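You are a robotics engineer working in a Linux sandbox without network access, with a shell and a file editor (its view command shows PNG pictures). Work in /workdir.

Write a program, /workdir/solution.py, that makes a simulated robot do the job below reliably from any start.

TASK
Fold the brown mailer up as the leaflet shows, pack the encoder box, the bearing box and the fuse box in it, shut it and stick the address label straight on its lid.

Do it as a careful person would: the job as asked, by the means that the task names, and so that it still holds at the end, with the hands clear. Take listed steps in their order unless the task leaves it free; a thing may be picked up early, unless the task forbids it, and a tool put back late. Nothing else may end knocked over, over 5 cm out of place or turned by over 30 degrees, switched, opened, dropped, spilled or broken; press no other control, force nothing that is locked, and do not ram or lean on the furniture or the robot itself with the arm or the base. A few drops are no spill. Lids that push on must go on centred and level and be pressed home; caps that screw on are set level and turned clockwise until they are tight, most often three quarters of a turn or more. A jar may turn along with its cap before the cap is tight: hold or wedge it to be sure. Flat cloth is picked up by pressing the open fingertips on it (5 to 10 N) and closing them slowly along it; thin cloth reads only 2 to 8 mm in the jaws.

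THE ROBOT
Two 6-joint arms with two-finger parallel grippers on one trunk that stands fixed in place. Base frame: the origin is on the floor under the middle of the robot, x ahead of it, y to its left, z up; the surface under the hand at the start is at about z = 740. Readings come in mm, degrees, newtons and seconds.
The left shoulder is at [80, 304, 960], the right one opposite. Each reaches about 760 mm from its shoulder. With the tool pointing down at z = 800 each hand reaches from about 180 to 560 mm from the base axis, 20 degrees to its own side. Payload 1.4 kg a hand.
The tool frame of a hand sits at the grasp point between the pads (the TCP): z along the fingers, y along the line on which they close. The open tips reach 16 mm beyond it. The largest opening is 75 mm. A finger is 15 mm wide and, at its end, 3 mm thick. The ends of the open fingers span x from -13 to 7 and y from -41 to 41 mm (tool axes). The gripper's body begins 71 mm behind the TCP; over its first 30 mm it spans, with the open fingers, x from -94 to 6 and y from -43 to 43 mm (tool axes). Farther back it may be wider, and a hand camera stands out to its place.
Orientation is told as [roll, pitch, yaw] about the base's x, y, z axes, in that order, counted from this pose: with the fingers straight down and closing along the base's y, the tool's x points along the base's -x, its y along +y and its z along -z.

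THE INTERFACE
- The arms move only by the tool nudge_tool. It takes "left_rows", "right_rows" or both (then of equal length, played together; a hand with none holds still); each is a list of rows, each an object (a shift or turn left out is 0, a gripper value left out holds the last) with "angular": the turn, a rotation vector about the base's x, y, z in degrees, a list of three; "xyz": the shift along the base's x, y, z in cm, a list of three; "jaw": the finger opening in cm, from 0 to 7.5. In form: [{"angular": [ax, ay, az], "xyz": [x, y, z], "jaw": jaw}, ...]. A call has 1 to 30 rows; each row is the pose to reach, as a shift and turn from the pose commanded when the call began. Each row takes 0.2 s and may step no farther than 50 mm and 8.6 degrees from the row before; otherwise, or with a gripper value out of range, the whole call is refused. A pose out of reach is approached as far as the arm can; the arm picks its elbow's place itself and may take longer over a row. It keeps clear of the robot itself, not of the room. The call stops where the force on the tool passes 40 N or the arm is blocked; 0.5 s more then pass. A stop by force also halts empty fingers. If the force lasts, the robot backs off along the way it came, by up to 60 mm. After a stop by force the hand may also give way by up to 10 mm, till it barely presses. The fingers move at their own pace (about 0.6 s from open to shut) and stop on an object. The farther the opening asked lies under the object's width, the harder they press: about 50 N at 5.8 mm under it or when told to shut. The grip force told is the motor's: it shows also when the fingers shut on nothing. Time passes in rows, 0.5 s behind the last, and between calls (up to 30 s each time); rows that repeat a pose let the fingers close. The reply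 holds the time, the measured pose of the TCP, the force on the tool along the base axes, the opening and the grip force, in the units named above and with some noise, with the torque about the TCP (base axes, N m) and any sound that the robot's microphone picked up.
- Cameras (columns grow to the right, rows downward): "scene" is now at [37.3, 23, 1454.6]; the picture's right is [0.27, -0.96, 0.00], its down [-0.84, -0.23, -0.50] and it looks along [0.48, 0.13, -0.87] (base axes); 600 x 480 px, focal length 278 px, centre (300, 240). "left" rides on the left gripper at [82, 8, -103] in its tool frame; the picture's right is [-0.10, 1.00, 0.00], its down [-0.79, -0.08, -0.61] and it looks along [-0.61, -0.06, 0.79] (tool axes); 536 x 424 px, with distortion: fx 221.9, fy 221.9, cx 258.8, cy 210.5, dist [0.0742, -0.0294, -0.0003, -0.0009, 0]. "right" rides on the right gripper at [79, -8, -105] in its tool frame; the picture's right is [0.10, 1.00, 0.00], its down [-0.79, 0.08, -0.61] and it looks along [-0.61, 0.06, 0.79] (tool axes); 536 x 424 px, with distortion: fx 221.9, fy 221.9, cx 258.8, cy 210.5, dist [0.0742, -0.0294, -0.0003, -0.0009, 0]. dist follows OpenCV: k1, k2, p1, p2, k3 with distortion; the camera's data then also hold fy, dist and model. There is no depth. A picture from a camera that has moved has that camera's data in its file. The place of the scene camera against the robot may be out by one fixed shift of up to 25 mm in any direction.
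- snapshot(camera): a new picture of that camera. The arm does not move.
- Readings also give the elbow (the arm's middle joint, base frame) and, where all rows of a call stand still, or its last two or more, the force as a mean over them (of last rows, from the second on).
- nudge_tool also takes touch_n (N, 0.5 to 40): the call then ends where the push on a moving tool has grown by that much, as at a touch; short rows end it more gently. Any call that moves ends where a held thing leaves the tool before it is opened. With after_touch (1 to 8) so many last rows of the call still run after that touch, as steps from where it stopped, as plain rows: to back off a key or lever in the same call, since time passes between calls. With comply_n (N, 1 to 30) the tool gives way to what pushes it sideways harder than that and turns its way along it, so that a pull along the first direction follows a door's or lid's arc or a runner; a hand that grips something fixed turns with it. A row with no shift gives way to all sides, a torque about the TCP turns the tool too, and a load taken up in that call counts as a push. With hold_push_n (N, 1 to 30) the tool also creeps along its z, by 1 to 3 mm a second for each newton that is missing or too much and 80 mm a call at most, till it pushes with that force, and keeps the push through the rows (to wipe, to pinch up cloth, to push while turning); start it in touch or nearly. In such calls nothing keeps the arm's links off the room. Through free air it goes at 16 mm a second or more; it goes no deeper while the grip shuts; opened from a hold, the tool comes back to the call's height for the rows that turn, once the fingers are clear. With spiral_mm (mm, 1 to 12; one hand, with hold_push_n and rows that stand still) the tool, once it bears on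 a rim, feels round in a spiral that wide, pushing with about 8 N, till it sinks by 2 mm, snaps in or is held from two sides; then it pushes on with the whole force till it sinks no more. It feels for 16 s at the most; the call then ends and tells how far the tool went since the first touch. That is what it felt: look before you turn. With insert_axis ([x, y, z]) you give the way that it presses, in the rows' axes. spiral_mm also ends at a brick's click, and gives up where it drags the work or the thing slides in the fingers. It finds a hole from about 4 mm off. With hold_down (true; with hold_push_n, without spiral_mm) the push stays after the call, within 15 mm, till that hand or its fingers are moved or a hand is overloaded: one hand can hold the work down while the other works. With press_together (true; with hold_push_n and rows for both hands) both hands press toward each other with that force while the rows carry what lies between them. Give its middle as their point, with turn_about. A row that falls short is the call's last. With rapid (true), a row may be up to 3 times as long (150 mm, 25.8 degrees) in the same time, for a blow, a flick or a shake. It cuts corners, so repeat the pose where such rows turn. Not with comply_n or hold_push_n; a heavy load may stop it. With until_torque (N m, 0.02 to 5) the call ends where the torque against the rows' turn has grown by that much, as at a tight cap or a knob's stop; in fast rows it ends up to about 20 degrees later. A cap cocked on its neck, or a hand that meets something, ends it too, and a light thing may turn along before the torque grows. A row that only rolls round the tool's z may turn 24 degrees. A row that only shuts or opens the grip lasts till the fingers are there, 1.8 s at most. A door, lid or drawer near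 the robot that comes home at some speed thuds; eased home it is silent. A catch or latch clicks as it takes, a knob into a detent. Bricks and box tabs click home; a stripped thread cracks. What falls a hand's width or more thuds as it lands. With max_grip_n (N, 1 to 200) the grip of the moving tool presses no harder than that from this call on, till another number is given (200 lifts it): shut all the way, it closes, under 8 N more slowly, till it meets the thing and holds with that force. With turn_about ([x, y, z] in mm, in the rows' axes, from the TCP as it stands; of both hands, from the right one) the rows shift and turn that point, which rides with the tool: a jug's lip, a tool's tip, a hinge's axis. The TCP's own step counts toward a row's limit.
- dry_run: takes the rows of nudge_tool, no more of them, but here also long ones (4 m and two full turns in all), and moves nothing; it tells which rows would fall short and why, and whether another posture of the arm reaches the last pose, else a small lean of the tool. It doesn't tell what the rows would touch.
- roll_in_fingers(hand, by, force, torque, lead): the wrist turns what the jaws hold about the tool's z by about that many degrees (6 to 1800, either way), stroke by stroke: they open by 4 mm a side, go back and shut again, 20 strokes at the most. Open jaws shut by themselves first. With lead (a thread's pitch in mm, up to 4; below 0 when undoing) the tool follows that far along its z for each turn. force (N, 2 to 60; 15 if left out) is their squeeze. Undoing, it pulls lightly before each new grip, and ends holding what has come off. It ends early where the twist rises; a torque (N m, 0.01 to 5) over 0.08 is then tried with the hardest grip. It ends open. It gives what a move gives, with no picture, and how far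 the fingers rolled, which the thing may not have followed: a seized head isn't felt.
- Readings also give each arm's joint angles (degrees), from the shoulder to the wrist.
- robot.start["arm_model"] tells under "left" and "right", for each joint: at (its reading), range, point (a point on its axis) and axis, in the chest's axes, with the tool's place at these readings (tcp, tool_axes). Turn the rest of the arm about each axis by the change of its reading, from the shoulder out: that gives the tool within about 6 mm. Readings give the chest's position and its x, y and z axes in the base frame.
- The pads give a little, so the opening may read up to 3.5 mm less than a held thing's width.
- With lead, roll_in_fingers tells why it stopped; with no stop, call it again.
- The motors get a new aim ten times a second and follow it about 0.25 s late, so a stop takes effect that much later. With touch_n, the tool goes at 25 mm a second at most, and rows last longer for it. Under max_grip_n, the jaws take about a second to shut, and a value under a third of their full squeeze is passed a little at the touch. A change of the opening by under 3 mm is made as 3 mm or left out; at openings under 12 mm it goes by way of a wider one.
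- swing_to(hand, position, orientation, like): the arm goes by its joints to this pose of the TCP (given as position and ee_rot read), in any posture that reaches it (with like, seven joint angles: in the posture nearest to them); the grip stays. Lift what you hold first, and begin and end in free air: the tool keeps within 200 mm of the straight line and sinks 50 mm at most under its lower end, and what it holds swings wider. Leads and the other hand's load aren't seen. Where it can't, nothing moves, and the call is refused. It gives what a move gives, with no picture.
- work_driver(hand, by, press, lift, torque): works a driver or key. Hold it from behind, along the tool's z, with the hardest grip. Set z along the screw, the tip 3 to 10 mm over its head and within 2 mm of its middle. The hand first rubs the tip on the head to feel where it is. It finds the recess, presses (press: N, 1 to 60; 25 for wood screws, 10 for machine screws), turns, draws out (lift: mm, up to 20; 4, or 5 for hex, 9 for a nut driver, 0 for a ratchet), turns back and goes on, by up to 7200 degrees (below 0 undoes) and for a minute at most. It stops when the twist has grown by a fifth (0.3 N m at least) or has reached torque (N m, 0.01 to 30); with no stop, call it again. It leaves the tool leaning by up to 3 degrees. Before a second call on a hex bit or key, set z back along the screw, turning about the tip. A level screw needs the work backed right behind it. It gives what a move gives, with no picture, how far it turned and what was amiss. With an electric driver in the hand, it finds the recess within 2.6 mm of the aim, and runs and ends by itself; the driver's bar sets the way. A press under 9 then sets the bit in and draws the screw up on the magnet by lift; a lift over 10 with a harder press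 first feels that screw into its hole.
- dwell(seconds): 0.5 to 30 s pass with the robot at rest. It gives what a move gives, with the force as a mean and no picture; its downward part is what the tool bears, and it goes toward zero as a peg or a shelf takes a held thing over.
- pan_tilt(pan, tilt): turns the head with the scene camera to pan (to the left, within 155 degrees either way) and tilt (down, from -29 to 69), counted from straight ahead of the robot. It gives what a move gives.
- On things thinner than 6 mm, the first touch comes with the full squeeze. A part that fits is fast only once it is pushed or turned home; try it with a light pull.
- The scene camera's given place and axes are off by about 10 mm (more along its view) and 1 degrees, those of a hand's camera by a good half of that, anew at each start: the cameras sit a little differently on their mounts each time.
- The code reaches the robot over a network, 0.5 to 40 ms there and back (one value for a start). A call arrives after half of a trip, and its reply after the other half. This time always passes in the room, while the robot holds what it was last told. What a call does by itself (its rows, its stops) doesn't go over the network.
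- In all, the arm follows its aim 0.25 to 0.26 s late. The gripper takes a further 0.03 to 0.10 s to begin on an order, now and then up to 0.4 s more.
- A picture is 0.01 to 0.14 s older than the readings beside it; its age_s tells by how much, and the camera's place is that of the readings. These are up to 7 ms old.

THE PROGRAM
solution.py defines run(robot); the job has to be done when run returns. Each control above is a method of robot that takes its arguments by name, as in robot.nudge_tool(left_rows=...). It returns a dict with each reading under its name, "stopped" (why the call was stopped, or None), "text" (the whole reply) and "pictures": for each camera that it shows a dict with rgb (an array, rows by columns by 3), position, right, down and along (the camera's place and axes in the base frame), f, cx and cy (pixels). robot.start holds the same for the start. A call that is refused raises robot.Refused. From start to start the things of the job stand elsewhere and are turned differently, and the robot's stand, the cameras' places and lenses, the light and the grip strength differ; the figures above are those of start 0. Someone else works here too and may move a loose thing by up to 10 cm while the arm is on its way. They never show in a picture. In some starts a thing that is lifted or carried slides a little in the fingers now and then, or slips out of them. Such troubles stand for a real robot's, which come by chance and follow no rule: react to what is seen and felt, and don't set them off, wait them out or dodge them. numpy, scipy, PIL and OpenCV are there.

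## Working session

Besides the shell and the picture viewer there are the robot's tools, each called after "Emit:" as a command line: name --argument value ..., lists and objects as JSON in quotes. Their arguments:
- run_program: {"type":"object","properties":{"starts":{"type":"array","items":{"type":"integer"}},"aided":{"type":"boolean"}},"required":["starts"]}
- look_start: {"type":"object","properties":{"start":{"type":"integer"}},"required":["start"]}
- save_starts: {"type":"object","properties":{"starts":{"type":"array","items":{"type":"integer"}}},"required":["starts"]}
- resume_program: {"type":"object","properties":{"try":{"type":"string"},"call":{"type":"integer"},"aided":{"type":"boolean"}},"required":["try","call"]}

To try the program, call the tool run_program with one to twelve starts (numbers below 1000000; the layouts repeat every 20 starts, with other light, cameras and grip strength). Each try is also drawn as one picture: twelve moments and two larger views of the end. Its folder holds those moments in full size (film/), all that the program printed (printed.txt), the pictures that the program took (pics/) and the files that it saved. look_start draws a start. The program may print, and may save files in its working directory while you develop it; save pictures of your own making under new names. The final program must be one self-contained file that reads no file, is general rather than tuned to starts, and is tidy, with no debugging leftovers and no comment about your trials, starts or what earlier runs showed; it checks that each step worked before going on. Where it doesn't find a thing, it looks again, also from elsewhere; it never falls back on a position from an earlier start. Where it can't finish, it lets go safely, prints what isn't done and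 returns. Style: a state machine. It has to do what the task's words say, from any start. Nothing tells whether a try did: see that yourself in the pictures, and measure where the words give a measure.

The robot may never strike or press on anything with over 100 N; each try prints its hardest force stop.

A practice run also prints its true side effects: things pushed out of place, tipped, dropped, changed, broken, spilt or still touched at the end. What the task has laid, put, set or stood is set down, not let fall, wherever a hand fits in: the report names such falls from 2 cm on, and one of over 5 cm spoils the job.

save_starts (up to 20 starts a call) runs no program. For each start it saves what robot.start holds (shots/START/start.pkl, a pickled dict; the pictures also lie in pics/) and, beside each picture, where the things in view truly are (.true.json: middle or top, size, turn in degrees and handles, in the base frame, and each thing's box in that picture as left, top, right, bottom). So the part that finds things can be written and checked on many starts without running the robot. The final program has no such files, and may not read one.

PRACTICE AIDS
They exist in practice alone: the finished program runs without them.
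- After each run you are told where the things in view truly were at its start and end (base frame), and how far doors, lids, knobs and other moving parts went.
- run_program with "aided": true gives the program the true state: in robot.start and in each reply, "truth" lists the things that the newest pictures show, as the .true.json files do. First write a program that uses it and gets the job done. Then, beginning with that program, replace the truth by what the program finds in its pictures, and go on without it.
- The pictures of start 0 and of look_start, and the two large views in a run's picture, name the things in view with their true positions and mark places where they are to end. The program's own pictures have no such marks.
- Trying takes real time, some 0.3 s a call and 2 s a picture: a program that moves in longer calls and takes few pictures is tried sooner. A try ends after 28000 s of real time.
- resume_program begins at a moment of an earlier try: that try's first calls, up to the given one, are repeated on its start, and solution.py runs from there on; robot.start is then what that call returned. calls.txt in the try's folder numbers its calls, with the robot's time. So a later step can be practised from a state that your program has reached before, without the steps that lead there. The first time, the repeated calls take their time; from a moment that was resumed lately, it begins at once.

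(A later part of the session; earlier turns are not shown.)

```bash
cd /workdir && cat src/f_work.py
```

```text
# ------------------------------------------------------- working on the card

TIP = np.array([1.0, 0, 16])        # the middle of the fingers' ends
OUTER, INNER = 1, -1
CRACKED, EAR_TURNED = 7, 38         # the least angles at which a cracked flap and a folded ear rest
CREASE = 0.6                        # N mm with which each millimetre of a crease resists


def ray(angle):
    """The direction of a flap that is bent by this angle, as (inward, up)."""
    return np.array([-cosd(angle), sind(angle)])


def blend(keys, rows):
    """Rows of numbers that lead evenly from each key to the next."""
    keys = np.array(keys, float)
    return [a + (b - a) * (i + 1) / rows for a, b in zip(keys, keys[1:]) for i in range(rows)]


class Bench:
    """One hand's work across a crease of the mailer, told as (inward, up) from a point on the crease.

    The fingers close in that plane. The hand is the one whose camera then faces the robot."""

    def __init__(self, rig, mailer, hinge, out, camera_side, tilt=0.0):
        self.rig, self.origin, self.tilt = rig, mailer.pose([*hinge, -CARD / 2]), tilt
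        self.axes = np.array([-mailer.pose.R @ out, Z])
        self.camera_side = mailer.pose.R @ camera_side
        self.arm, self.other = (rig.left, rig.right)[::1 if np.cross(out, camera_side)[2] > 0 else -1]

    def hand(self, at, lean, width=0.0, pad=OUTER):
        """The tool's pose with one pad's end at a point and the hand's top leaning outward."""
        R = tool_axes(np.array([sind(lean), -cosd(lean)]) @ self.axes, self.camera_side) @ turn(-Y * self.tilt)
        middle = np.asarray(at) + pad * width / 2 * np.array([cosd(lean), sind(lean)])
        return Pose(self.origin + middle @ self.axes - R @ TIP, R)

    def pad(self, pad):
        """Where one pad's end is now."""
        pose = self.arm.pose
        across = self.axes @ pose.R[:, 1]
        return self.axes @ (pose(TIP) - self.origin) - pad * self.arm.width / 2 * across * np.sign(across[0])

    def step(self, at, lean, width=0.0, pad=OUTER, jaw=None, push=(0, 0)):
        return Step(self.hand(at, lean, width, pad), jaw, np.asarray(push, float) @ self.axes)

    def play(self, steps, settle=1, **options):
        return self.rig.play({self.arm: steps}, settle, **options)

    def enter(self, step, drop=30, jaw=0):
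        above = step.pose.shifted(Z * drop)
        self.rig.reach(self.arm, above, jaw)
        self.play(line(above, step.pose, mm=12))

    def rise(self, height=40):
        self.play(line(self.arm.goal, self.arm.goal.shifted(Z * height), mm=20), 0)

    def hold(self, inward, lean, aside=0.0, force=18):
        """The other hand presses the card down with its closed fingers, leaning away."""
        pose = self.hand((inward, CARD / 2), -lean).shifted(self.camera_side * aside)
        press(self.rig, self.other, pose(TIP), pose.R, force)

    def let_go(self):
        let_go(self.rig, self.other)

    def crack(self, length, width, tilt=42, force=22):
        """Breaks a flat crease: one pad takes the flap's edge, the other presses inside the crease, the hand tips inward."""
        table = -CARD / 2
        outer = lambda gap, lean=7, up=0, **how: self.step((-length - gap, table + up), lean, width, **how)
        self.enter(outer(8, up=12), jaw=width)
        self.play(line(self.arm.goal, outer(8).pose, mm=5) + [outer(8, push=(0, -3))]
                  + [outer(gap, push=(2.5, -2.5)) for gap in (4, 0, -3, -4)])
        gap = -length - self.pad(OUTER)[0]
        self.play([outer(gap, lean, push=(0, -force * k)) for lean, k in ((5, 0.15), (3, 0.2), (2.3, 0.35), (2.3, 0.5))])
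        at = np.array([self.pad(INNER)[0], CARD / 2])
        inner = lambda lean, width, k, jaw=None, off=(0, 0): self.step(at + off, lean, width, INNER, jaw, (0, -force * k))
        self.play([inner(2.3, width, 0.7, width - 4), inner(1.3, width - 1, 1), inner(0.3, width - 1, 1),
                   inner(-0.7, width - 2, 1, width - 11)], 2, max_grip_n=8)
        at[0], held = self.pad(INNER)[0], self.arm.width
        self.play([inner(-lean, held, 1) for lean in np.linspace(3, tilt, round(tilt / 3.5))])
        loose = min(self.arm.width + 3.5, 75)
        self.play([inner(-tilt, self.arm.width, 0.35)], 0)
        self.play([inner(-tilt, loose, 0.2, loose), inner(-tilt, loose, 0, off=(0, 2)), inner(-tilt, loose, 0, off=(-2, 6))]
                  + [inner(-tilt + 4 * i, loose, 0, off=(-2 - 2 * i, 6 + 13 * i)) for i in (1, 2, 3)], 0, max_grip_n=200)

    def behind(self, angle, radius, lean, push=0.0, base=(0, 0)):
        """The closed fingers' ends on the back of a flap."""
        at = base + ray(angle) * radius - ray(angle + 90) * (CARD / 2 + 3)
        return self.step(np.maximum(at, [-999, 2.5]), lean, jaw=0, push=ray(angle + 90) * push)

    def sweep(self, keys, crease, rows=5):
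        """Turns a cracked flap with the closed fingers; the keys are (angle, radius, lean)."""
        self.enter(self.behind(*keys[0]))
        rows = np.array([keys[0]] + blend(keys, rows))
        self.play([self.behind(*row, 1.2 * CREASE * crease / row[1] * (row[0] > last[0])) for last, row in zip(rows, rows[1:])])


def bench_for(rig, mailer, flap):
    """The bench at a flap's crease, the flap's length and the opening that spans it."""
    kind, s = flap if isinstance(flap, tuple) else (flap, 1)
    hinge, out, camera_side, length, width = {
        "inner": ((s * INNER_HINGE, -24), s * X, s * Y, 71.3, 74),
        "tuck": ((-15, TUCK_HINGE), Y, -X, 65.9, 70),
        "wall": ((-30, s * HALF_DEPTH), s * Y, -X, 72.5, 75)}[kind]
    return Bench(rig, mailer, hinge, out, camera_side), length, width


def crack(rig, mailer, flap):
    bench, length, width = bench_for(rig, mailer, flap)
    bench.arm = rig.left
    bench.crack(length, width, 27 if "inner" in flap else 42)


def raise_back(rig, mailer):
    """Gets under the cracked tuck flap and lifts the lid by it, which bends the back wall's crease."""
    bench = Bench(rig, mailer, (-15, HALF_DEPTH), Y, -X)
    bench.hold(74, 42)
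    bench.sweep([(0, 245, 40), (0, 204, 40), (20, 209, 40), (50, 209, 42), (80, 185, 42), (105, 130, 40), (131, 105, 36)], 170)
    bench.play([bench.behind(*row) for row in blend([(131, 105, 36), (90, 130, 42), (58, 190, 42), (48, 240, 42)], 3)], 0)
    bench.let_go()


def raise_front(rig, mailer, top=116):
    bench = bench_for(rig, mailer, ("wall", -1))[0]
    bench.hold(48, 18)
    bench.sweep([(0, 90, 40), (0, 60, 40), (45, 58, 42), (85, 56, 42), (top, 56, 36)], 170)
    bench.play([bench.behind(*row) for row in blend([(top, 56, 36), (80, 58, 42), (45, 66, 42), (35, 90, 42)], 3)], 0)
    bench.rise()
    bench.let_go()


def side_bench(rig, mailer, s, aside=0.0):
    return Bench(rig, mailer, (s * HALF_LENGTH, aside), s * X, s * Y)


def ear_path(mailer, s, e):
    """The steps that bring the closed fingers behind an ear, turn it inward and take them away again."""
    ear, wall = ("ear", s, e), ("wall", e)
    outward, behind_wall = mailer.pose.R @ (s * X), mailer.pose.R @ (e * Y)
    R = tool_axes(-sind(41) * outward - cosd(41) * Z, Z)

    def behind(angle, radius=28, gap=0.0, load=1.0):
        risen = load * np.interp(angle, (0, 15, 60, 105), (0, 1, 0.9, 0.1)) * np.clip(78 - mailer[wall], 0, 24)
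        frame = mailer.bent({wall: mailer[wall] + risen, ear: angle}).frame(ear)
        normal = frame.R[:, 2]
        gap += CARD + np.abs(normal @ R[:, :2]) @ [8, 3]
        at = frame([s * (EAR_HINGE + radius), e * (HALF_DEPTH + 38), -gap])
        return Step(Pose(at - R @ TIP, R), 0, 1.5 * load * min(angle / 15, 1) * normal)

    start = behind(0, 32).pose.shifted(24 * behind_wall)
    beside = start.shifted(40 * outward + 25 * Z)
    off = behind(50, 30, 6, 0.3).pose
    return ([Step(beside)] + line(beside, start, mm=15),
            line(start, behind(0).pose, mm=10) + [behind(angle) for angle in np.linspace(7, 112, 16)],
            [behind(angle, load=0.6) for angle in (95, 78, 60)] + line(off, off.shifted(45 * outward + 25 * Z), mm=18))


def fold_ear(rig, mailer, s, e):
    """Pokes an ear of the leaning front or back wall inward from behind; the wall rises under the push."""
    entry, push, back = ear_path(mailer, s, e)
    rig.reach(rig.left, entry[0].pose, 0)
    rig.play({rig.left: entry[1:]}, 1)
    rig.play({rig.left: push}, 1)
    rig.play({rig.left: back})


def curl_side(rig, mailer, s):
    """Lifts a side by its cracked inner wall, then pushes it over just behind its top, which breaks that crease too.

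    The finger slides toward the top only while the side is slack: under load it would fold the inner wall alone."""
    bench = side_bench(rig, mailer, s, 5 * s)

    def behind(outer, top, inner, radius, width=0.0, force=0.0):
        angle = outer + top + inner
        normal = ray(angle + 90)
        at = WALL * ray(outer) + 7 * ray(outer + top) + radius * ray(angle) - normal * (1.5 + 3 * abs(sind(angle + 43)))
        return bench.step(np.maximum(at, [-999, 1.5]), 43, width, INNER, width, normal * force)

    lift = [(0, 0, 0, 88, 0, 0), (0, 0, 0, 60, 0, 0), (15, 4, 15, 58, 0, 0.4), (42, 6, 19, 58, 0, 0.5), (74, 8, 22, 59, 0, 0.6)]
    deeper = [lift[-1], (44, 0, 10, 55, 0, 0), (46, 0, 10, 19, 0, 0)]
    over = [deeper[-1], (66, 3, 13, 19, 20, 0.3), (87, 5, 17, 20, 46, 0.5), (99, 9, 22, 22, 48, 0.5)]
    bench.enter(behind(*lift[0]))
    for keys in (lift, deeper, over):
        bench.play([behind(*row) for row in blend(keys, 4)])
    down = [(24, 92, 43, 48), (39, 78, 35, 54), (34, 62, 20, 46), (31, 47, 10, 38)]
    for keys in zip(down, down[1:]):
        bench.play([bench.step((inward, up), lean, width, INNER, width) for inward, up, lean, width in blend(keys, 3)])
    return bench


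def seat_tab(bench):
    """Pinches the doubled wall until its tab stands over the slot and strokes it down; tells whether it clicked."""
    on = lambda up, width, push=0, inward=-1.5: bench.step((inward, up), 0, width, jaw=width, push=(0, -push))
    bench.play([on(12, 32, inward=-4), on(12, 26, inward=-3), on(12, 21), on(15, 16), on(19, 16)])
    clicks = bench.rig.clicks
    for width in (9, 10, 8, 9, 7, 9):
        clicked = bench.rig.clicks > clicks
        bench.play([on(up, width, push) for up, push in ((19, 1), (16, 2), (13, 3), (9, 4), (6, 5))], 2)
        bench.play([on(up, 16) for up in (10, 14, 19)])
        if clicked:
            break
    return bench.rig.clicks > clicks


def wall_grip(s, camera_side):
    """The tool's pose, in the mailer's frame, with the fingers on either side of a locked side wall."""
    R = tool_axes(-Z, camera_side * Y)
    return Pose([s * (HALF_LENGTH - 0.5), 0, 45] - R @ TIP, R)


def take_wall(rig, arm, pose, push=0.0):
    rig.reach(arm, pose.shifted(45 * Z), 40)
    rig.play({arm: line(arm.goal, pose, mm=14) + [Step(pose, 20), Step(pose, 14)]})
    rig.play({arm: [Step(pose, 0)]}, 2, max_grip_n=25)
    rig.expect(arm, 0.5, 14)
    if push:
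        rig.play({arm: [Step(arm.pose, push=-Z * push)]}, 1)


def leave_wall(rig, arm):
    pose = arm.pose
    rig.play({arm: [Step(pose)] + [Step(pose, 34)] * 2 + line(pose, pose.shifted(45 * Z), mm=18)}, max_grip_n=200)


@contextlib.contextmanager
def holding_for_side(rig, mailer, s):
    """The right hand holds the mailer while the left works on a side: by its floor at first, later by the finished side."""
    if s < 0:
        side_bench(rig, mailer, s).hold(158, 25, aside=33)
        yield
        let_go(rig, rig.right)
    else:
        take_wall(rig, rig.right, mailer.pose * wall_grip(-s, 1), 8)
        yield
        leave_wall(rig, rig.right)


def prepare_side(rig, mailer, s):
    """Turns a side's ears in and cracks the crease of its inner wall, as far as that is still to do."""
    with holding_for_side(rig, mailer, s):
        for e in (-1, 1):
            if mailer["ear", s, e] < EAR_TURNED:
                fold_ear(rig, mailer, s, e)
        if mailer["inner", s] < CRACKED:
            crack(rig, mailer, ("inner", s))


def roll_side(rig, mailer, s):
    with holding_for_side(rig, mailer, s):
        bench = curl_side(rig, mailer, s)
        seat_tab(bench)
        bench.play([bench.step((-1.5, up), 0, 30, jaw=30) for up in (19, 30, 50, 70, 100)], 0)


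def leaning(mailer, back, right=0.0, camera_side=-X):
    """Tool axes with the hand's top leaning toward the mailer's back and its right."""
    return mailer.pose.R @ tool_axes(-np.array([np.tan(np.radians(right)), np.tan(np.radians(back)), 1]), camera_side)


def touch(frame, point, R, face=-1, gap=0.0, push=0.0):
    """The step that brings the closed fingers' ends onto a panel's outer (-1) or inner (1) face."""
    gap += CARD / 2 + np.abs(frame.R[:, 2] @ R[:, :2]) @ [8, 3]
    return Step(Pose(frame([*point, face * gap - CARD / 2]) - R @ TIP, R), 0, -face * push * frame.R[:, 2])


def press(rig, arm, point, R, force, drop=25):
    """Sets the closed fingers down on a point and keeps them pressed there."""
    pose = Pose(point - R @ TIP, R)
    rig.reach(arm, pose.shifted(Z * drop), 0)
    steps = line(arm.goal, pose.shifted(Z * 12), mm=20) + line(pose.shifted(Z * 12), pose.shifted(-3 * Z), mm=8)
    rig.play({arm: steps + [Step(steps[-1].pose, push=-Z * force * k) for k in (0.5, 1)]}, 1)


def let_go(rig, arm, height=30):
    pose = arm.pose
    rig.play({arm: [Step(pose)] + line(pose, pose.shifted(Z * height), mm=20)})


def set_walls(rig, mailer):
    """Pushes the back and front walls upright against each other, until the ears snap under the side walls' tops."""
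    def on(e, angle, push=0.0, gap=0.0, radius=55):
        frame = mailer.bent({("wall", e): angle}).frame(("wall", e))
        return touch(frame, (-30, e * (HALF_DEPTH + radius)), leaning(mailer, e * 44), gap=gap, push=push)

    left, right = rig.left, rig.right
    press(rig, right, mailer.pose([-30, 18, 0]), leaning(mailer, -36), 18)
    start = on(1, mailer["wall", 1]).pose
    rig.reach(left, start.shifted(mailer.pose.R @ [0, 70, 0]), 0)
    rig.go(left, start, mm=15)
    rig.play({left: [on(1, a, 3) for a in np.linspace(mailer["wall", 1], 78, 5)] + [on(1, 85, push) for push in (3, 5, 7, 8)]}, 2)
    rig.play({left: [on(1, 90, 1), on(1, 90)]}, 1)
    let_go(rig, right, 30)
    rig.reach(right, on(-1, mailer["wall", -1] - 10, radius=95).pose, 0)
    rig.go(right, on(-1, mailer["wall", -1] - 5).pose, mm=12)
    rig.play({right: [on(-1, a, 2) for a in np.linspace(mailer["wall", -1], 78, 6)]}, 1)
    rig.play({arm: [on(e, angle, push) for push in (3, 5, 7, 8)] for arm, e, angle in ((left, 1, 90), (right, -1, 85))}, 2)
    rig.play({arm: [on(e, 90, gap=gap) for gap in (0, 12, 30, 50)] for arm, e in ((left, 1), (right, -1))})


def front_grip(s, lean=18.0):
    """The tool's pose, in the mailer's frame, with the fingers on either side of the upright front wall near one end."""
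    R = tool_axes([-s * sind(lean), 0, -cosd(lean)], s * X)
    return Pose([s * 30, -HALF_DEPTH, 50] - R @ TIP, R)


def fold_wing(rig, mailer, s):
    """Folds a wing of the upright lid right over, so that it springs back no farther than square."""
    arm = rig.right if s > 0 else rig.left

    def behind(angle, give, radius, back, out, gap, push):
        frame = mailer.bent({"lid": mailer["lid"] + give, ("wing", s): angle}).frame(("wing", s))
        return touch(frame, (s * (WING_HINGE + radius), LID_HINGE + 48), leaning(mailer, back, s * out, -s * X), gap=gap, push=push)

    over = [(0, 0, 48, 6, 40, 20, 0), (0, 0, 48, 6, 40, 0, 0), (25, 8, 49, 4, 42, 0, 1.8), (65, 5, 49, 0, 44, 0, 1.8),
            (105, -2, 48, -8, 47, 0, 1.3), (145, -6, 45, -21, 50, 0, 1.2), (176, -14, 42, -28, 50, 0, 1.7)]
    back = [(140, -4, 46, -15, 49, 0, 0), (80, 0, 48, 0, 45, 8, 0)]
    start = behind(*over[0]).pose
    take_wall(rig, rig.other(arm), mailer.pose * front_grip(-s), 2)
    rig.reach(arm, start.shifted(-30 * start.R[:, 2]), 0)
    rig.go(arm, start, mm=15)
    rig.play({arm: [behind(*row) for row in blend(over, 4)]}, 6)
    rig.play({arm: [behind(*row) for row in blend(over[-1:] + back, 4)]})
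    rig.go(arm, arm.goal.shifted(-35 * arm.goal.R[:, 2]))
    leave_wall(rig, rig.other(arm))


def open_lid(rig, mailer, most=-80):
    """Hooks the tuck flap from the side and bends the lid back."""
    def hook(angle, gap=0.0, push=0.0):
        frame = mailer.bent({"lid": angle, "tuck": mailer["tuck"] + max(angle - mailer["lid"], -25) / 5}).frame("tuck")
        R = leaning(mailer, np.interp(angle, (-60, 0), (0, -12)), np.interp(angle, (-60, 0), (-25, -42)))
        return touch(frame, (-40, TUCK_HINGE + 32), R, 1, gap, push)

    start = hook(mailer["lid"], 20).pose
    take_wall(rig, rig.right, mailer.pose * front_grip(1), 2)
    rig.reach(rig.left, start.shifted(-50 * start.R[:, 2]), 0)
    rig.play({rig.left: line(rig.left.goal, start, mm=15) + [hook(a, push=1) for a in np.linspace(mailer["lid"], most, 14)]}, 1)
    rig.play({rig.left: [hook(a) for a in np.linspace(most, -30, 6)]})
    rig.go(rig.left, rig.left.goal.shifted(40 * Z))
    leave_wall(rig, rig.right)


def bend_tuck(rig, mailer, lid=-108, most=122):
    """Takes the tuck flap by its edge and leads it down behind the box, which bends both its crease and the lid's."""
    def on(lid, tuck, width, beyond=0.0):
        frame = mailer.bent({"lid": lid, "tuck": tuck}).frame("tuck")
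        R = frame.R @ tool_axes([sind(35), -cosd(35), 0], -X)
        return Step(Pose(frame([0, TUCK_HINGE + 40, -CARD / 2]) - R @ (TIP + Z * beyond), R), width)

    start = mailer["lid"], mailer["tuck"]
    take_wall(rig, rig.right, mailer.pose * front_grip(1), 2)
    rig.reach(rig.left, on(*start, 50, 45).pose, 50)
    rig.play({rig.left: line(rig.left.goal, on(*start, 50).pose, mm=15) + [on(*start, 14)] * 2})
    rig.play({rig.left: [on(*start, 0)]}, 2, max_grip_n=20)
    rig.play({rig.left: [on(*row, 0) for row in blend([start, (lid, most)], 14)]}, 1)
    rig.wait(10)
    rest = 0.6 * (lid + 15), 0.6 * (most - 15)
    rig.play({rig.left: [on(*row, 0) for row in blend([(lid, most), rest], 8)]})
    rig.play({rig.left: [on(*rest, 40)] * 2 + line(on(*rest, 40).pose, on(*rest, 40, 45).pose, mm=20)}, max_grip_n=200)
    leave_wall(rig, rig.right)


def ease_wing(rig, mailer, s, to=88):
    """Pushes a wing that stands too far in back out; from that side it hardly springs."""
    def on(angle, gap=0.0, push=0.0):
        frame = mailer.bent({("wing", s): angle}).frame(("wing", s))
        return touch(frame, (s * (WING_HINGE + 48), LID_HINGE + 50), leaning(mailer, -10, 15 * s), 1, gap, push)

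    arm, angle = rig.left, mailer["wing", s]
    rig.reach(arm, on(angle, 15).pose.shifted(40 * Z), 0)
    rig.go(arm, on(angle, 15).pose, mm=15)
    rig.play({arm: [on(angle, 5)] + [on(a, push=0.6) for a in np.linspace(angle, to, 4)]}, 2)
    rig.play({arm: [on(angle, 8)] + line(on(angle, 8).pose, on(angle, 8).pose.shifted(40 * Z))})


def shut(rig, mailer):
    """Closes the lid with the fingers astride it and the tuck flap, which they keep bent till it is behind the front wall."""
    bench = Bench(rig, mailer, (0, HALF_DEPTH), Y, -X, 28)
    ridge = lambda lid: np.array([0, WALL]) + (TUCK_HINGE - LID_HINGE) * ray(90 + lid)
    on_lid = lambda lid: ridge(lid) - 36 * ray(90 + lid) + CARD / 2 * ray(lid)

    def astride(lid, tuck, push=0.0, alone=1, gap=0.0):
        on_tuck = ridge(lid) + 40 * ray(90 + lid + tuck) + (CARD / 2 + gap) * ray(lid + tuck)
        span = on_tuck - on_lid(lid)
        lean = min(np.degrees(np.arctan2(span[1], span[0])), np.interp(lid, (-60, -10), (20, 36)))
        width = min(np.linalg.norm(span) + 25 * alone, 70)
        return bench.step(on_tuck, lean, width, INNER, width, push * ray(180 + lid + tuck * alone))

    def atop(lid, push, lean, width):
        return bench.step(on_lid(lid), lean, width, OUTER, width, push * ray(180 + lid))

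    start = mailer["lid"], mailer["tuck"], 0, 1
    rig.reach(bench.arm, astride(*start, 20).pose, astride(*start).jaw)
    bench.play([astride(*start, 20), astride(*start, 10)])
    over = [start, (-35, 74, 1.5, 1), (-20, 90, 2.5, 1), (-12, 108, 3, 1), (-8, 120, 3.5, 1), (-4, 124, 0.3, 0),
            (15, 124, 0, 0), (36, 124, 0, 0), (48, 124, 0.3, 0), (60, 122, 0.5, 0)]
    for keys in zip(over, over[1:]):
        bench.play([astride(*row) for row in blend(keys, 4)])
    home = [(60, 0.5, -26, 42), (63, 2, -20, 50), (67, 2.5, -10, 62), (74, 2.5, 0, 74), (84, 3, 0, 74), (90, 4, 0, 74)]
    for keys in zip(home, home[1:]):
        bench.play([atop(*row) for row in blend(keys, 3)])
    bench.play([atop(90, 8, 0, 74)], 2)
    bench.rise(60)


# ------------------------------------------------- the boxes and the label

STACK = np.array([0.0, 3, 0])                   # where the boxes go in the mailer
LID_TOP, LABEL_AT = WALL - 1, (20.0, -2.0)


def box_grip(lean, height):
    """The tool's pose, in a box's frame, across its width with the hand's top leaning toward the camera's side."""
    R = tool_axes([sind(lean), 0, -cosd(lean)], -X)
    return Pose(Z * height - R @ TIP, R)


def take_box(rig, box, pose):
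    arm, width = rig.left, box.size[1]
    rig.reach(arm, pose.shifted(45 * Z), width + 20)
    rig.go(arm, pose, settle=1, mm=15)
    rig.play({arm: [Step(pose, width + 6)] * 2})
    rig.play({arm: [Step(pose, 0)]}, 3, max_grip_n=15)
    rig.expect(arm, width - 6, width + 3)
    arm.load = pose.inv()(box.pose(np.mgrid[-1:1:5j, -1:1:3j, 0:2:2j].reshape(3, -1).T * box.size / 2))
    rig.go(arm, pose.shifted(45 * Z), mm=20)


def leave_box(rig, pose, width, room, height):
    """Lowers the box that the left hand holds to a pose, opens by so much room and rises."""
    arm = rig.left
    rig.expect(arm, width - 6, width + 3)
    rig.play({arm: line(arm.goal, pose.shifted(Z * 20), mm=15) + line(pose.shifted(Z * 20), pose, mm=5)}, 2)
    arm.load = np.zeros((0, 3))
    rig.play({arm: [Step(pose, width + room)] * 2 + line(pose, pose.shifted(Z * height), mm=12)}, max_grip_n=200)


def pack(rig, mailer, grip, width, level):
    """Takes the held box over the left wall and sets it on the stack; at the floor the walls keep the hand a little short."""
    pose = mailer.pose * Pose(STACK + Z * (level - 1 if level else 8)) * grip
    above = mailer.pose * Pose(STACK + Z * 100) * grip
    beside = above.shifted(mailer.pose.R @ [-190, -20, 5])
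    rig.reach(rig.left, beside)
    rig.go(rig.left, above, mm=30, settle=1)
    leave_box(rig, pose, width, 5, above.p[2] - pose.p[2])
    rig.go(rig.left, beside)


def label_grip(tilt, camera_side):
    """The tool's pose, in the label's frame, with the fingers on either face of its free end."""
    R = tool_axes([0, sind(tilt), -cosd(tilt)], camera_side * X)
    return Pose([0, -21, 1] - R @ TIP, R)


def take_label(rig, label, camera_side):
    arm, pose = rig.right, label.pose * label_grip(40, camera_side)
    rig.reach(arm, pose.shifted(-40 * pose.R[:, 2]), 36)
    rig.go(arm, pose, mm=10, settle=1)
    rig.play({arm: [Step(pose, width) for width in (20, 10, 0)]}, 3)
    rig.go(arm, pose.shifted(label.pose.R @ [0, -20, 60]), mm=8, settle=1)


def lay_label(rig, mailer, camera_side):
    """Sets the label's far end on the lid and lays it down; the left hand holds it there while the right one slips off."""
    R = mailer.pose.R @ label_grip(48, camera_side).R

    def at(v, up, width=0.0):
        tips = [LABEL_AT[0], LABEL_AT[1] + v + cosd(48) * width / 2, LID_TOP + up + sind(48) * width / 2]
        return Step(Pose(mailer.pose(tips) - R @ TIP, R), width)

    arm = rig.right
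    rig.reach(arm, at(-4, 65).pose, settle=1)
    for angle in (45, 40, 34, 26, 16, 6):
        rig.go(arm, at(36 - 57 * cosd(angle), 57 * sind(angle)).pose, settle=1, mm=4)
    press(rig, rig.left, mailer.pose([LABEL_AT[0], LABEL_AT[1] + 17, LID_TOP]), leaning(mailer, 18, -25), 5)
    rig.play({arm: [at(-21, 6, width) for width in (5, 10, 14)]}, 2)
    rig.go(arm, at(-66, 6, 14).pose, mm=4)
    rig.go(arm, arm.goal.shifted(Z * 40))
    let_go(rig, rig.left)


def smooth_label(rig, mailer, middle=LABEL_AT):
    """Presses the label on, spot by spot."""
    R = leaning(mailer, 0, -25)
    spots = [(0, 0), (0, -24), (-17, -26), (17, -26), (17, 0), (-17, 0), (-17, 26), (0, 26), (17, 26)]
    poses = [Pose(mailer.pose([*np.add(middle, spot), LID_TOP + 3]) - R @ TIP, R) for spot in spots]
    rig.reach(rig.left, poses[0].shifted(30 * Z), 0)
    for pose in poses:
        steps = [Step(pose.shifted(Z * up), push=-Z * push) for up, push in ((12, 0), (12, 0), (3, 0), (-2, 3), (-2, 6), (-2, 6), (3, 0), (12, 0))]
        rig.play({rig.left: steps})
    rig.go(rig.left, poses[-1].shifted(40 * Z))
```

```bash
cd /workdir && cat src/b_motion.py src/dev.py
```

```text
# -------------------------------------------------------------------- motion

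PLAY = np.array([0.42, 0.6, 0.95, 1.27, 1.03, 0.82])     # degrees by which friction holds each joint back
PLAY_PER_LOAD = np.array([0.0, 0.1, 0.0, 0.0, 0.0, 0.0])
DROOP = np.array([0.0, -0.25, -0.08, 0.0, 0.0, 0.0])
STIFFNESS = np.array([80.0, 80, 80, 10, 10, 10])         # N m per radian
BACKLASH = np.array([0.18, 0.01, 0.0, 0.02, 0.06, 0.03])
FLEX = 0.07                                              # the links' give, as a share of the motors'
SAG = np.array([0.0, 0.06, 0.03, 0.35, 0.5, 0.1])        # degrees per N m of the arm's own weight
MASSES = np.array([1.5, 1.0, 0.45, 0.4, 0.75])
MOST_STRAIN = 80.0                                       # mm by which a command may lie beyond what the hand touches
ROW_MM, ROW_DEG, MAX_ROWS = 48.0, 8.3, 30

# What calibration finds for each arm: joint offsets, the shift and turn of its root, those of its camera.
USUAL_ERRORS = np.r_[np.zeros(10), -0.93, np.zeros(7)]
ERROR_SPREAD = np.r_[1, 0.4, 0.4, 4, 2, 4, 15, 8, 8, 0.25, 0.25, 0.25, 5, 5, 5, 0.5, 0.5, 0.5]


class Trouble(Exception):
    """Something went wrong that looking again and trying anew may mend."""


class Step:
    """One row of a hand's path: true pose, opening (mm) and the force (N) to press with."""

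    def __init__(self, pose, jaw=None, push=None):
        self.pose, self.jaw, self.push = pose, jaw, np.zeros(3) if push is None else push


class Arm:
    def __init__(self, side, reading):
        self.side = side
        self.link = Linkage(side)
        self.errors = USUAL_ERRORS.copy()
        self.read(reading)
        self.command = self.link.forward(self.q)
        self.mount = self.command.inv() * View(reading["pictures"][side]).pose
        self.white = np.ones(3)
        self.load = np.zeros((0, 3))        # points on what the hand carries, in its tool's axes
        self.heading, self.stopped = np.zeros(6), False
        self.goal = self.pose
        self.jaw = self.width

    def read(self, reading):
        get = lambda name: reading[f"{self.side}_{name}"]
        self.q = self.link.inverse(Pose(get("position"), from_rpy(get("ee_rot"))))
        self.force = np.array(get("ft_force"))
        self.width = get("grip_width")
        self.squeeze = get("gripper_force")

    def weight(self, q):
        """The torque (N m) of the arm's own weight at each joint."""
        pose, points, axes = self.link.chain(q)
        centres = np.vstack([(points[1:5] + points[2:]) / 2, pose([-35, 0, -95])])
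        torques = np.cross((centres - points[:, None]) / 1000, -9.81 * Z) @ axes[..., None]
        return np.triu(torques[..., 0], -1) @ MASSES

    def root(self, errors):
        R = turn(errors[9:12])
        return Pose(self.link.root + errors[6:9] - R @ self.link.root, R)

    def tool(self, joints, errors):
        return self.root(errors) * self.link.forward(joints + errors[:6])

    def camera(self, joints, errors):
        return self.tool(joints, errors) * self.mount.nudged(errors[12:])

    @property
    def joints(self):
        """The joint readings with what the gears and links give way."""
        lead = self.link.inverse(self.command) - self.q
        return self.q + SAG * self.weight(self.q) - BACKLASH * np.clip(lead / PLAY, -1, 1) - FLEX * lead

    @property
    def pose(self):
        return self.tool(self.joints, self.errors)

    def joints_for(self, pose):
        q = self.link.inverse(self.root(self.errors).inv() * pose) - self.errors[:6]
        return q - SAG * self.weight(q)

    def margin(self, pose):
        """Degrees left to the nearest joint limit, for a pose or a stack of poses; below zero it is out of reach."""
        root = self.root(self.errors).inv()
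        q = self.link.inverse(Pose(root(pose.p), root.R @ pose.R)) - self.errors[:6]
        return np.minimum(q - JOINT_MIN, JOINT_MAX - q).min(-1)

    def solids(self):
        """The hand and the forearm as convex clouds of points."""
        pose, spine = self.pose, self.link.spine(self.q)
        cube = np.array([(x, y, z) for x in (-1, 1) for y in (-1, 1) for z in (-1, 1)]) * 42
        links = [np.vstack([a + cube, b + cube]) for a, b in zip(spine, spine[1:])]
        return [pose(part) for part in hand_parts(round(self.width))] + links

    def commands(self, steps):
        """Poses to command so that the joints, held back by friction, follow the steps."""
        q, poses = self.q.copy(), []
        for step in steps:
            wanted = self.joints_for(step.pose)
            moving = np.abs(wanted - q) > 0.2
            self.heading = np.where(moving, np.sign(wanted - q), 0.7 * self.heading)
            q = np.where(moving, wanted, q)
            J = self.link.jacobian(wanted)
            torque = J.T @ step.push
            torque /= max(1, 1000 * np.linalg.norm(J @ (torque / STIFFNESS)) / MOST_STRAIN)
            play = PLAY + PLAY_PER_LOAD * np.abs(torque - self.weight(wanted))
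            aim = wanted + DROOP + self.heading * BACKLASH + (1 + FLEX) * (self.heading * play + np.degrees(torque / STIFFNESS))
            poses.append(self.link.forward(np.clip(aim, JOINT_MIN + 0.5, JOINT_MAX - 0.5)))
        return poses


def line(start, end, mm=40.0, deg=7.0, jaw=None, push=None):
    """Steps along a straight line."""
    d = end.minus(start)
    n = int(max(1, np.ceil(np.linalg.norm(d[:3]) / mm), np.ceil(np.linalg.norm(d[3:]) / deg)))
    return [Step(start.nudged(d * (i + 1) / n), jaw, push) for i in range(n)]


class Route:
    """The shortest way for a hand between two poses that keeps off the obstacles, by way of some trial poses."""

    MARGIN = 20.0

    def __init__(self, arm, start, end, width, end_width, obstacles, table):
        self.arm, self.obstacles, self.table = arm, obstacles, table
        self.ends = [(pose, w, min(self.gap(pose, w), self.MARGIN)) for pose, w in ((start, width), (end, end_width))]
        nodes = [start, end] + [pose for pose in self.trials(start, end) if self.gap(pose, max(width, end_width)) > 5]
        places, axes = np.array([n.p for n in nodes]), np.array([n.R for n in nodes])
        angles = np.degrees(np.arccos(np.clip((np.einsum("aij,bij->ab", axes, axes) - 1) / 2, -1, 1)))
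        cost = np.hypot(np.linalg.norm(places - places[:, None], axis=-1), 4 * angles) + 30
        known = set()
        while True:
            before, path = dijkstra(cost, indices=0, return_predecessors=True)[1], [1]
            while path[0]:
                path.insert(0, before[path[0]])
            fresh = set(zip(path, path[1:])) - known
            if not fresh or len(known) > 400:
                break
            for a, b in fresh:
                cost[a, b] += self.penalty(nodes[a], nodes[b], end_width if a else max(width, end_width * (b == 1)))
            known |= fresh
        self.poses = [nodes[i] for i in path]

    def trials(self, start, end):
        chance = np.random.default_rng(0)
        poses = [pose.shifted(way * far) for pose in (start, end) for way in (Z, -pose.R[:, 2]) for far in (45, 100, 170)]
        for _ in range(60):
            pose = start.toward(end, chance.uniform())
            pose.p += chance.normal(0, 90, 3)
            pose.p[2] = chance.uniform(830, 1030)
            poses.append(pose.nudged(np.r_[0, 0, 0, chance.normal(0, 10, 3)]))
        return poses

    def gap(self, pose, width):
        """The least room around the hand, its load and the forearm; a joint near its limit counts as little room."""
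        points, radii = self.obstacles[:, :3], self.obstacles[:, 3]
        spine = self.arm.link.spine(self.arm.link.inverse(pose))[1:]
        gaps = [segment_gap(a, b, points) - 36 for a, b in zip(spine, spine[1:])] + [hand_gap(pose, width, points)]
        hand = pose(np.vstack(hand_parts(round(width)) + [self.arm.load]))
        if len(self.arm.load):
            gaps.append(cdist(pose(self.arm.load), points).min(0))
        return min((np.min(gaps, 0) - radii).min(), hand[:, 2].min() - TABLE - CARD, self.table.clearance(hand).min(),
                   trunk_gap(pose(BULK)) + self.MARGIN, 5 * self.arm.margin(pose) + self.MARGIN)

    def penalty(self, a, b, width):
        for step in line(a, b, 20, 8)[::-1]:
            wanted = min([self.MARGIN] + [room + 0.2 * np.linalg.norm(step.pose.p - pose.p) for pose, _, room in self.ends])
            lack = wanted - 2 - self.gap(step.pose, width)
            if lack > 0:
                return 2000 + 100 * max(lack, *(wanted - self.gap(s.pose, width) for s in line(a, b, 45, 15)))
        return 0


class Rig:
    """Both arms, moved by true poses."""

    def __init__(self, robot):
        self.robot = robot
        self.arms = {side: Arm(side, robot.start) for side in SIDES}
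        self.left, self.right = self.arms["left"], self.arms["right"]
        self.reply = robot.start
        self.mailer, self.table, self.clicks = None, None, 0
        self.white, self.head = np.ones(3), None        # the scene camera's colour of the table, and its true pose

    def take(self, reply):
        self.reply = reply
        self.clicks += "heard: click" in reply["text"]
        for arm in self.arms.values():
            arm.read(reply)

    def play(self, paths, settle=0, **options):
        """Runs {arm: steps} together, the shorter path waiting at its end, then rests for some rows."""
        count = max(len(steps) for steps in paths.values()) + settle
        tracks = {}
        for arm, steps in paths.items():
            aims = list(zip(arm.commands(steps), (step.jaw for step in steps)))
            tracks[arm] = [(arm.command, None)] + aims + aims[-1:] * (count - len(steps))
            arm.goal = steps[-1].pose
        rows = []
        for i in range(count):
            gaps = [track[i + 1][0].minus(track[i][0]) for track in tracks.values()]
            parts = int(max(max(np.linalg.norm(g[:3]) / ROW_MM, np.linalg.norm(g[3:]) / ROW_DEG) for g in gaps)) + 1
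            for k in range(1, parts + 1):
                rows.append({arm: (track[i][0].toward(track[i + 1][0], k / parts), track[i + 1][1])
                             for arm, track in tracks.items()})
        while rows:
            done = self.send(rows[:MAX_ROWS], options)
            if not done:
                raise Trouble(f"a move was cut short ({self.reply['stopped'] or 'out of reach'})")
            rows = self.bridge(rows[done:])

    def bridge(self, rows):
        """The rows, led in from where the hands are commanded now."""
        if not rows:
            return rows
        gaps = [pose.minus(arm.command) for arm, (pose, _) in rows[0].items()]
        parts = int(max(max(np.linalg.norm(g[:3]) / ROW_MM, np.linalg.norm(g[3:]) / ROW_DEG) for g in gaps)) + 1
        return [{arm: (arm.command.toward(pose, k / parts), None) for arm, (pose, _) in rows[0].items()}
                for k in range(1, parts)] + rows

    def send(self, rows, options):
        """One call; returns how many rows are done, or 0 if it was stopped by anything but a giving grip."""
        arguments = dict(options)
        for arm in rows[0]:
            sent = arguments[f"{arm.side}_rows"] = []
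            for row in rows:
                pose, jaw = row[arm]
                d = pose.minus(arm.command)
                sent.append({"xyz": (d[:3] / 10).tolist(), "angular": d[3:].tolist()})
                if jaw is not None:
                    sent[-1]["jaw"] = jaw / 10
                    arm.jaw = jaw
        self.take(self.robot.nudge_tool(**arguments))
        stop = self.reply["stopped"] or ""
        whole = not stop and "short" not in self.reply["text"]
        gave = re.search(r"row (\d+).*left the tool", stop)
        for arm in self.arms.values() if stop else rows[0]:
            arm.command = rows[-1][arm][0] if whole else arm.link.forward(arm.q)
            arm.stopped |= not whole
            if not whole and not gave:
                arm.goal = arm.pose
        return len(rows) if whole else max(int(gave.group(1)) - 1, 1) if gave else 0

    def resync(self, arm):
        """After a stop the robot sets its own command: finds it again by rocking the joints in free air."""
        middle, misses = arm.link.inverse(arm.command), []
        for sway in (-2.5, 2.5):
            aim = middle + sway * np.array([0.5, -0.8, 1, -1, 1, 1])
            halfway = arm.command.toward(arm.link.forward(aim), 0.5)
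            self.send([{arm: (pose, None)} for pose in [halfway] + [arm.link.forward(aim)] * 3], {})
            misses.append(arm.q + DROOP - aim)
        arm.command = arm.link.forward(aim + np.mean(misses, 0))
        arm.goal, arm.stopped = arm.pose, False

    def go(self, arm, pose, settle=0, **how):
        self.play({arm: line(arm.goal, pose, **how)}, settle)

    def wait(self, seconds):
        self.take(self.robot.dwell(seconds=seconds))

    def expect(self, arm, least, most):
        """Checks by their opening that the fingers hold what they should."""
        if not least <= arm.width <= most:
            raise Trouble(f"the {arm.side} hand holds {arm.width:.0f} mm instead of {least:.0f} to {most:.0f}")

    def other(self, arm):
        return self.left if arm is self.right else self.right

    def obstacles(self, arm):
        """Points that a hand must keep off, each with a radius."""
        other = self.other(arm)
        spine = other.link.spine(other.q)
        links = np.vstack([np.linspace(a, b, 6) for a, b in zip(spine, spine[1:])])
        clouds = [(self.mailer.skin(), CARD / 2), (other.pose(hand_cloud(round(other.width))), 8), (links, 50)]
        return np.vstack([np.c_[cloud, np.full(len(cloud), radius)] for cloud, radius in clouds])

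    def reach(self, arm, pose, jaw=None, settle=0):
        """Through free air to a pose."""
        width = arm.width if jaw is None else jaw
        ways = Route(arm, arm.goal, pose, arm.width, width, self.obstacles(arm), self.table).poses
        steps = line(*ways[:2]) if len(ways) > 2 else []
        for a, b in list(zip(ways, ways[1:]))[len(ways) > 2:]:
            steps += [Step(a, jaw)] + line(a, b, jaw=jaw)
        self.play({arm: steps}, settle)

    def look(self, arm):
        """A picture from a hand's camera, placed by the calibration, with the arms masked out."""
        view = View(self.robot.snapshot(camera=arm.side)["pictures"][arm.side], arm.white)
        view.pose, view.joints = arm.camera(arm.joints, arm.errors), arm.joints
        for solid in arm.solids()[:3] + self.other(arm).solids():
            view.hide(solid, 5)
        return view

    def overview(self):
        """A picture from the scene camera, with the arms masked out."""
        view = View(self.robot.snapshot(camera="scene")["pictures"]["scene"], self.white)
        view.pose = self.head or view.pose
        for solid in self.left.solids() + self.right.solids():
            view.hide(solid, 3 if self.head else 10)
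        return view

import pickle, os, glob, gzip, inspect, time, traceback, sys
np.set_printoptions(precision=1, suppress=True, linewidth=220)
def truth(o): return {t['name'].replace('brown mailer ',''):t for t in o.get('truth',[])}
SHORT={'front wall':'F','back wall':'B','lid':'Lid','tuck flap':'T'}
for s_ in SIDES:
    for a_,b_ in (('outer wall','o'),('wall top','t'),('inner wall','i'),('front ear','fe'),('back ear','be'),('lid wing','w')): SHORT[f'{s_} {a_}']=s_[0].upper()+b_
TRUE={('wall',-1):'front wall',('wall',1):'back wall','lid':'lid','tuck':'tuck flap'}
for s_,n_ in((-1,'left'),(1,'right')): TRUE.update({('outer',s_):n_+' outer wall',('top',s_):n_+' wall top',('inner',s_):n_+' inner wall',('ear',s_,-1):n_+' front ear',('ear',s_,1):n_+' back ear',('wing',s_):n_+' lid wing'})
LOG=[None]; DEV=dict(stop=None,touch=False,abort=False,hook=None)
def log(*a):
    if LOG[0]: print(*a,file=LOG[0],flush=True)
def say(*a): print(*a); log(*a)
class Counting:
    def __init__(s,robot,n=0): s._r=robot; s.n=n; s.start=robot.start; s.Refused=robot.Refused; s.last=robot.start; s.T=truth(robot.start); s.clock=robot.start['clock']
    def __getattr__(s,name):
        f=getattr(s._r,name)
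        def call(**k):
            s.n+=1
            try: o=f(**k)
            except s.Refused as e: log('   REFUSED',s.n,str(e)[:200]); raise
            s.last=o; s.T.update(truth(o)); s.clock=o.get('clock',s.clock)
            for ln in o['text'].split('\n'):
                if any(w in ln.lower() for w in('sound','click','thud','heard')): log('   SOUND',s.n,ln[:100])
                if 'short' in ln: log('   SHORT',s.n,ln[:160])
            if o.get('stopped'): log('   STOP',s.n,o['stopped'][:160])
            return o
        return call
def true_mailer(rig):
    t=rig.robot.T
    if 'brown mailer' not in t: return None
    m=t['brown mailer']; A=np.zeros(len(PANELS))
    for n,k in TRUE.items():
        if k in t: A[INDEX[n]]=t[k]['now']
    M=Mailer([*m['centre'][:2],m['yaw']],A); M.tilt=m['tilt']; return M
def shape(m,old=None): return f'M{np.round(m.place)} '+(f't{m.tilt:.0f} ' if getattr(m,'tilt',0)>.9 else '')+' '.join(f'{SHORT[k]}={m[n]:.0f}' for n,k in TRUE.items() if abs(m[n]-(old[n] if old else 0))>.9)
class Pk(pickle.Pickler):
    def persistent_id(s,o):
        if isinstance(o,Counting): return 'ROBOT'
        return o.__name__ if isinstance(o,type) and globals().get(o.__name__) is o and o.__module__==Pose.__module__ else None
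    def reducer_override(s,o):
        if isinstance(o,View):
            d={k:v for k,v in vars(o).items() if not(isinstance(v,np.ndarray) and v.size>999)}; d['mask']=np.packbits(o.open>0,axis=1) if hasattr(o,'open') else None
            return object.__new__,(View,),d
        if isinstance(o,np.ndarray) and o.shape==CELLS.shape[:2]: return np.asarray,(np.round(o).astype('i2').tolist(),'f4')
        return NotImplemented
class Unp(pickle.Unpickler):
    def persistent_load(s,n): return None if n=='ROBOT' else globals()[n]
def dump(o,f):
    with gzip.open(f,'wb',1) as h: Pk(h).dump(o)
def undump(f):
    try: return Unp(gzip.open(f,'rb')).load()
    except gzip.BadGzipFile: return Unp(open(f,'rb')).load()
def checkpoint(job,name):
    rig=job.rig; r=rig.robot; rig.reply={k:v for k,v in rig.reply.items() if k!='pictures'}; p=rig.reply
    dump((job,r.T),f'ck_{r.n}_{name}.pkl'); print(r.n,name,r.clock,*p['left_position'],*p['right_position'],file=open('cks.txt','a'))
def restore(robot):
    st=robot.start; best=None
    for f in sorted(glob.glob('/workdir/runs/*/cks.txt'),key=os.path.getmtime,reverse=True)[:40]:
        for ln in open(f):
            w=ln.split(); e=np.abs(np.array(w[3:],float)-np.r_[st['left_position'],st['right_position']]).max()+min(abs(st['clock']-float(w[2])),5)/3
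            if best is None or e<best[0]-.1: best=e,os.path.dirname(f)+f'/ck_{w[0]}_{w[1]}.pkl',int(w[0])
    print('restored',best[1],round(best[0],1)); job,T=undump(best[1]); r=Counting(robot,best[2]); r.T={**T,**r.T}; job.rig.robot=r; job.rig.take(st); job.tries.clear(); return job
_g=np.array([(u,v,-1.5) for u in np.arange(-243,244,5.) for v in np.arange(-119,276,5.)]); _o=PANEL_MAP[((_g[:,1]+300)*2).astype(int),((_g[:,0]+300)*2).astype(int)]
FINE,FINE_PANEL=np.vstack([_g[_o>=0],RIM]),np.r_[_o[_o>=0],RIM_PANEL]
def touching(m,pose,w,lim=2):
    q=pose.inv()(m.locate(FINE,FINE_PANEL)); out=[]
    for nm,h in zip(('f-','f+','body','wrist','cam'),hand_faces(round(w))):
        d=(q@h[:,:3].T+h[:,3]).max(1)-1.5
        for i in np.unique(FINE_PANEL[d<lim]):
            k=np.nonzero(FINE_PANEL==i)[0]; k=k[d[k].argmin()]
            out.append(f"{nm}:{SHORT[TRUE[PANELS[i].name]] if i else 'floor'}{d[k]:.0f}"+(f"@{q[k].round().astype(int).tolist()}".replace(' ','') if nm[0]=='f' and q[k][2]<5 else ''))
    return ' '.join(out)
def wrapped(cls,name):
    def deco(f):
        old=getattr(cls,name); setattr(cls,name,lambda self,*a,**k:f(old,self,*a,**k))
    return deco
@wrapped(Rig,'play')
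def _(old,rig,paths,settle=0,**k):
    f=sys._getframe(2)
    while f.f_code.co_name in('play','go','<lambda>','_'): f=f.f_back
    tag=f.f_code.co_name+('<'+f.f_back.f_code.co_name if f.f_code.co_name in('reach','press','let_go') else '')
    low=min(a.margin(s.pose) for a,st in paths.items() for s in st)
    try: old(rig,paths,settle,**k)
    finally:
        t=true_mailer(rig); m=rig.mailer
        if m:
            here=Mailer(m.place+(t.place-rig.t0.place),t.angles) if t and getattr(rig,'t0',None) else m
            shown=getattr(rig,'shown',None); changed=t and (shown is None or np.abs(np.r_[t.place-shown.place,t.angles-shown.angles]).max()>.95)
            if not tag.startswith('reach') or changed or low<0:
                log(f' [{rig.robot.n}] {tag}: '+''.join(f'{a.side[0]}{here.pose.inv()(a.pose(TIP)).round().astype(int).tolist()} e{(a.pose.minus(a.goal)[:3]@m.pose.R).round().astype(int).tolist()} w{a.width:.1f} '.replace(', ',',') for a in paths)+(f'LOW{low:.0f} ' if low<0 else '')+(shape(t,shown) if changed else '')+(''.join(f' |{a.side[0]} '+touching(here,a.pose,a.width) for a in paths) if t else ''))
            if changed: rig.shown=t
@wrapped(Rig,'look')
def _(old,rig,arm):
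    v=old(rig,arm); v.pic=f'{rig.robot.n}_{arm.side}'; v.white=arm.white; return v
@wrapped(Rig,'overview')
def _(old,rig):
    v=old(rig); v.pic=f'{rig.robot.n}_scene'; v.white=rig.white; return v
@wrapped(Rig,'resync')
def _(old,rig,arm):
    old(rig,arm); log('   resync',arm.side)
@wrapped(Route,'__init__')
def _(old,r,arm,start,end,w,w2,*a):
    old(r,arm,start,end,w,w2,*a); p=[r.penalty(x,y,w2 if i else w) for i,(x,y) in enumerate(zip(r.poses,r.poses[1:]))]
    if max(p)>0 or r.ends[1][2]<0: log('   ROUTE',arm.side,'penalty',np.round(p),'ends',np.round([e[2] for e in r.ends]))
@wrapped(Job,'fitted')
def _(old,job,views,guesses,spreads,shift=3.0):
    rig=job.rig; t=true_mailer(rig); dump((views,guesses,spreads,shift,t),f'fit_{rig.robot.n}.pkl'); fit=old(job,views,guesses,spreads,shift); m=fit.mailer
    if t:
        d=m.place-t.place; d[2]=wrap(d[2]); rig.t0=Mailer(t.place+0,t.angles); rig.t0.place[2]=m.place[2]-d[2]; rig.t0.place[2]=t.place[2]
        log(f' [{rig.robot.n}] SEE {len(views)}v {fit.agreeing}/{fit.expected} d{d} '+' '.join(f'{SHORT[k]}={m[n]:.0f}/{t[n]:.0f}'+'!'*int(abs(m[n]-t[n])>4) for n,k in TRUE.items() if abs(m[n]-t[n])>2 or (n in spreads and spreads[n]>5)))
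    else: log(f' [{rig.robot.n}] SEE {len(views)}v {fit.agreeing}/{fit.expected} {shape(m)}')
    return fit
@wrapped(Job,'sight_blank')
def _(old,job):
    old(job); t=true_mailer(job.rig); log('   cal miss',np.array([s.miss for s in job.sightings]),'blank',job.rig.mailer.place,t and t.place)
    for a in job.rig.arms.values(): log('   ',a.errors)
_way=way_to
def way_to(rig,m,goal):
    c,g,p=_way(rig,m,goal); log(f'   WAY cost {c:.0f} best goal {goal.min():.0f}@{PLACES[goal.argmin()]}',g and (type(g).__name__,getattr(g,'arm',rig.left).side,getattr(g,'pose',Pose()).p),g and p[-1]); return c,g,p
_fb=find_box
def find_box(view,name,level=TABLE,near=None):
    b=_fb(view,name,level,near)
    if 'scene' not in getattr(view,'pic','scene') and JOB:
        t=JOB[0].rig.robot.T.get(name); log('   box',view.pic,name,b and (b.place,round(b.score,2)),t and (t['centre'],t['yaw'],t['tilt']))
    return b
JOB=[]
for _n in [n for n in STATES]:
    def _mk(n):
        @wrapped(Job,n)
        def _(old,job):
            name=n+(str(job.fold_number) if n=='fold' else str(len(job.packed)) if n=='pack' else ''); r=job.rig.robot
            if r.n: checkpoint(job,name)
            t=true_mailer(job.rig); log(f'== {name} {FOLDS[job.fold_number].name if n=="fold" else ""} call {r.n} t={r.clock:.0f} real={time.time()-T0[0]:.0f} {t and shape(t)}')
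            if DEV['stop'] and name==DEV['stop']: raise SystemExit
            try: return old(job)
            except (Trouble,r.Refused) as e:
                log('!! TROUBLE',name,e)
                if DEV['abort']: print('TROUBLE',name,e); raise SystemExit
                raise
    _mk(_n)
T0=[0]
def run(robot):
    LOG[0]=open('log.txt','w'); T0[0]=time.time()
    job=Job(Counting(robot)) if robot.start['clock']==0 else restore(robot); JOB.append(job)
    try:
        if DEV['hook']: DEV['hook'](job)
        job.run()
    except SystemExit: pass
    except Exception: say(traceback.format_exc()[-900:])
    t=true_mailer(job.rig); say('END',job.state,job.fold_number,len(job.packed),f't={job.rig.robot.clock:.0f}',t and shape(t))
```

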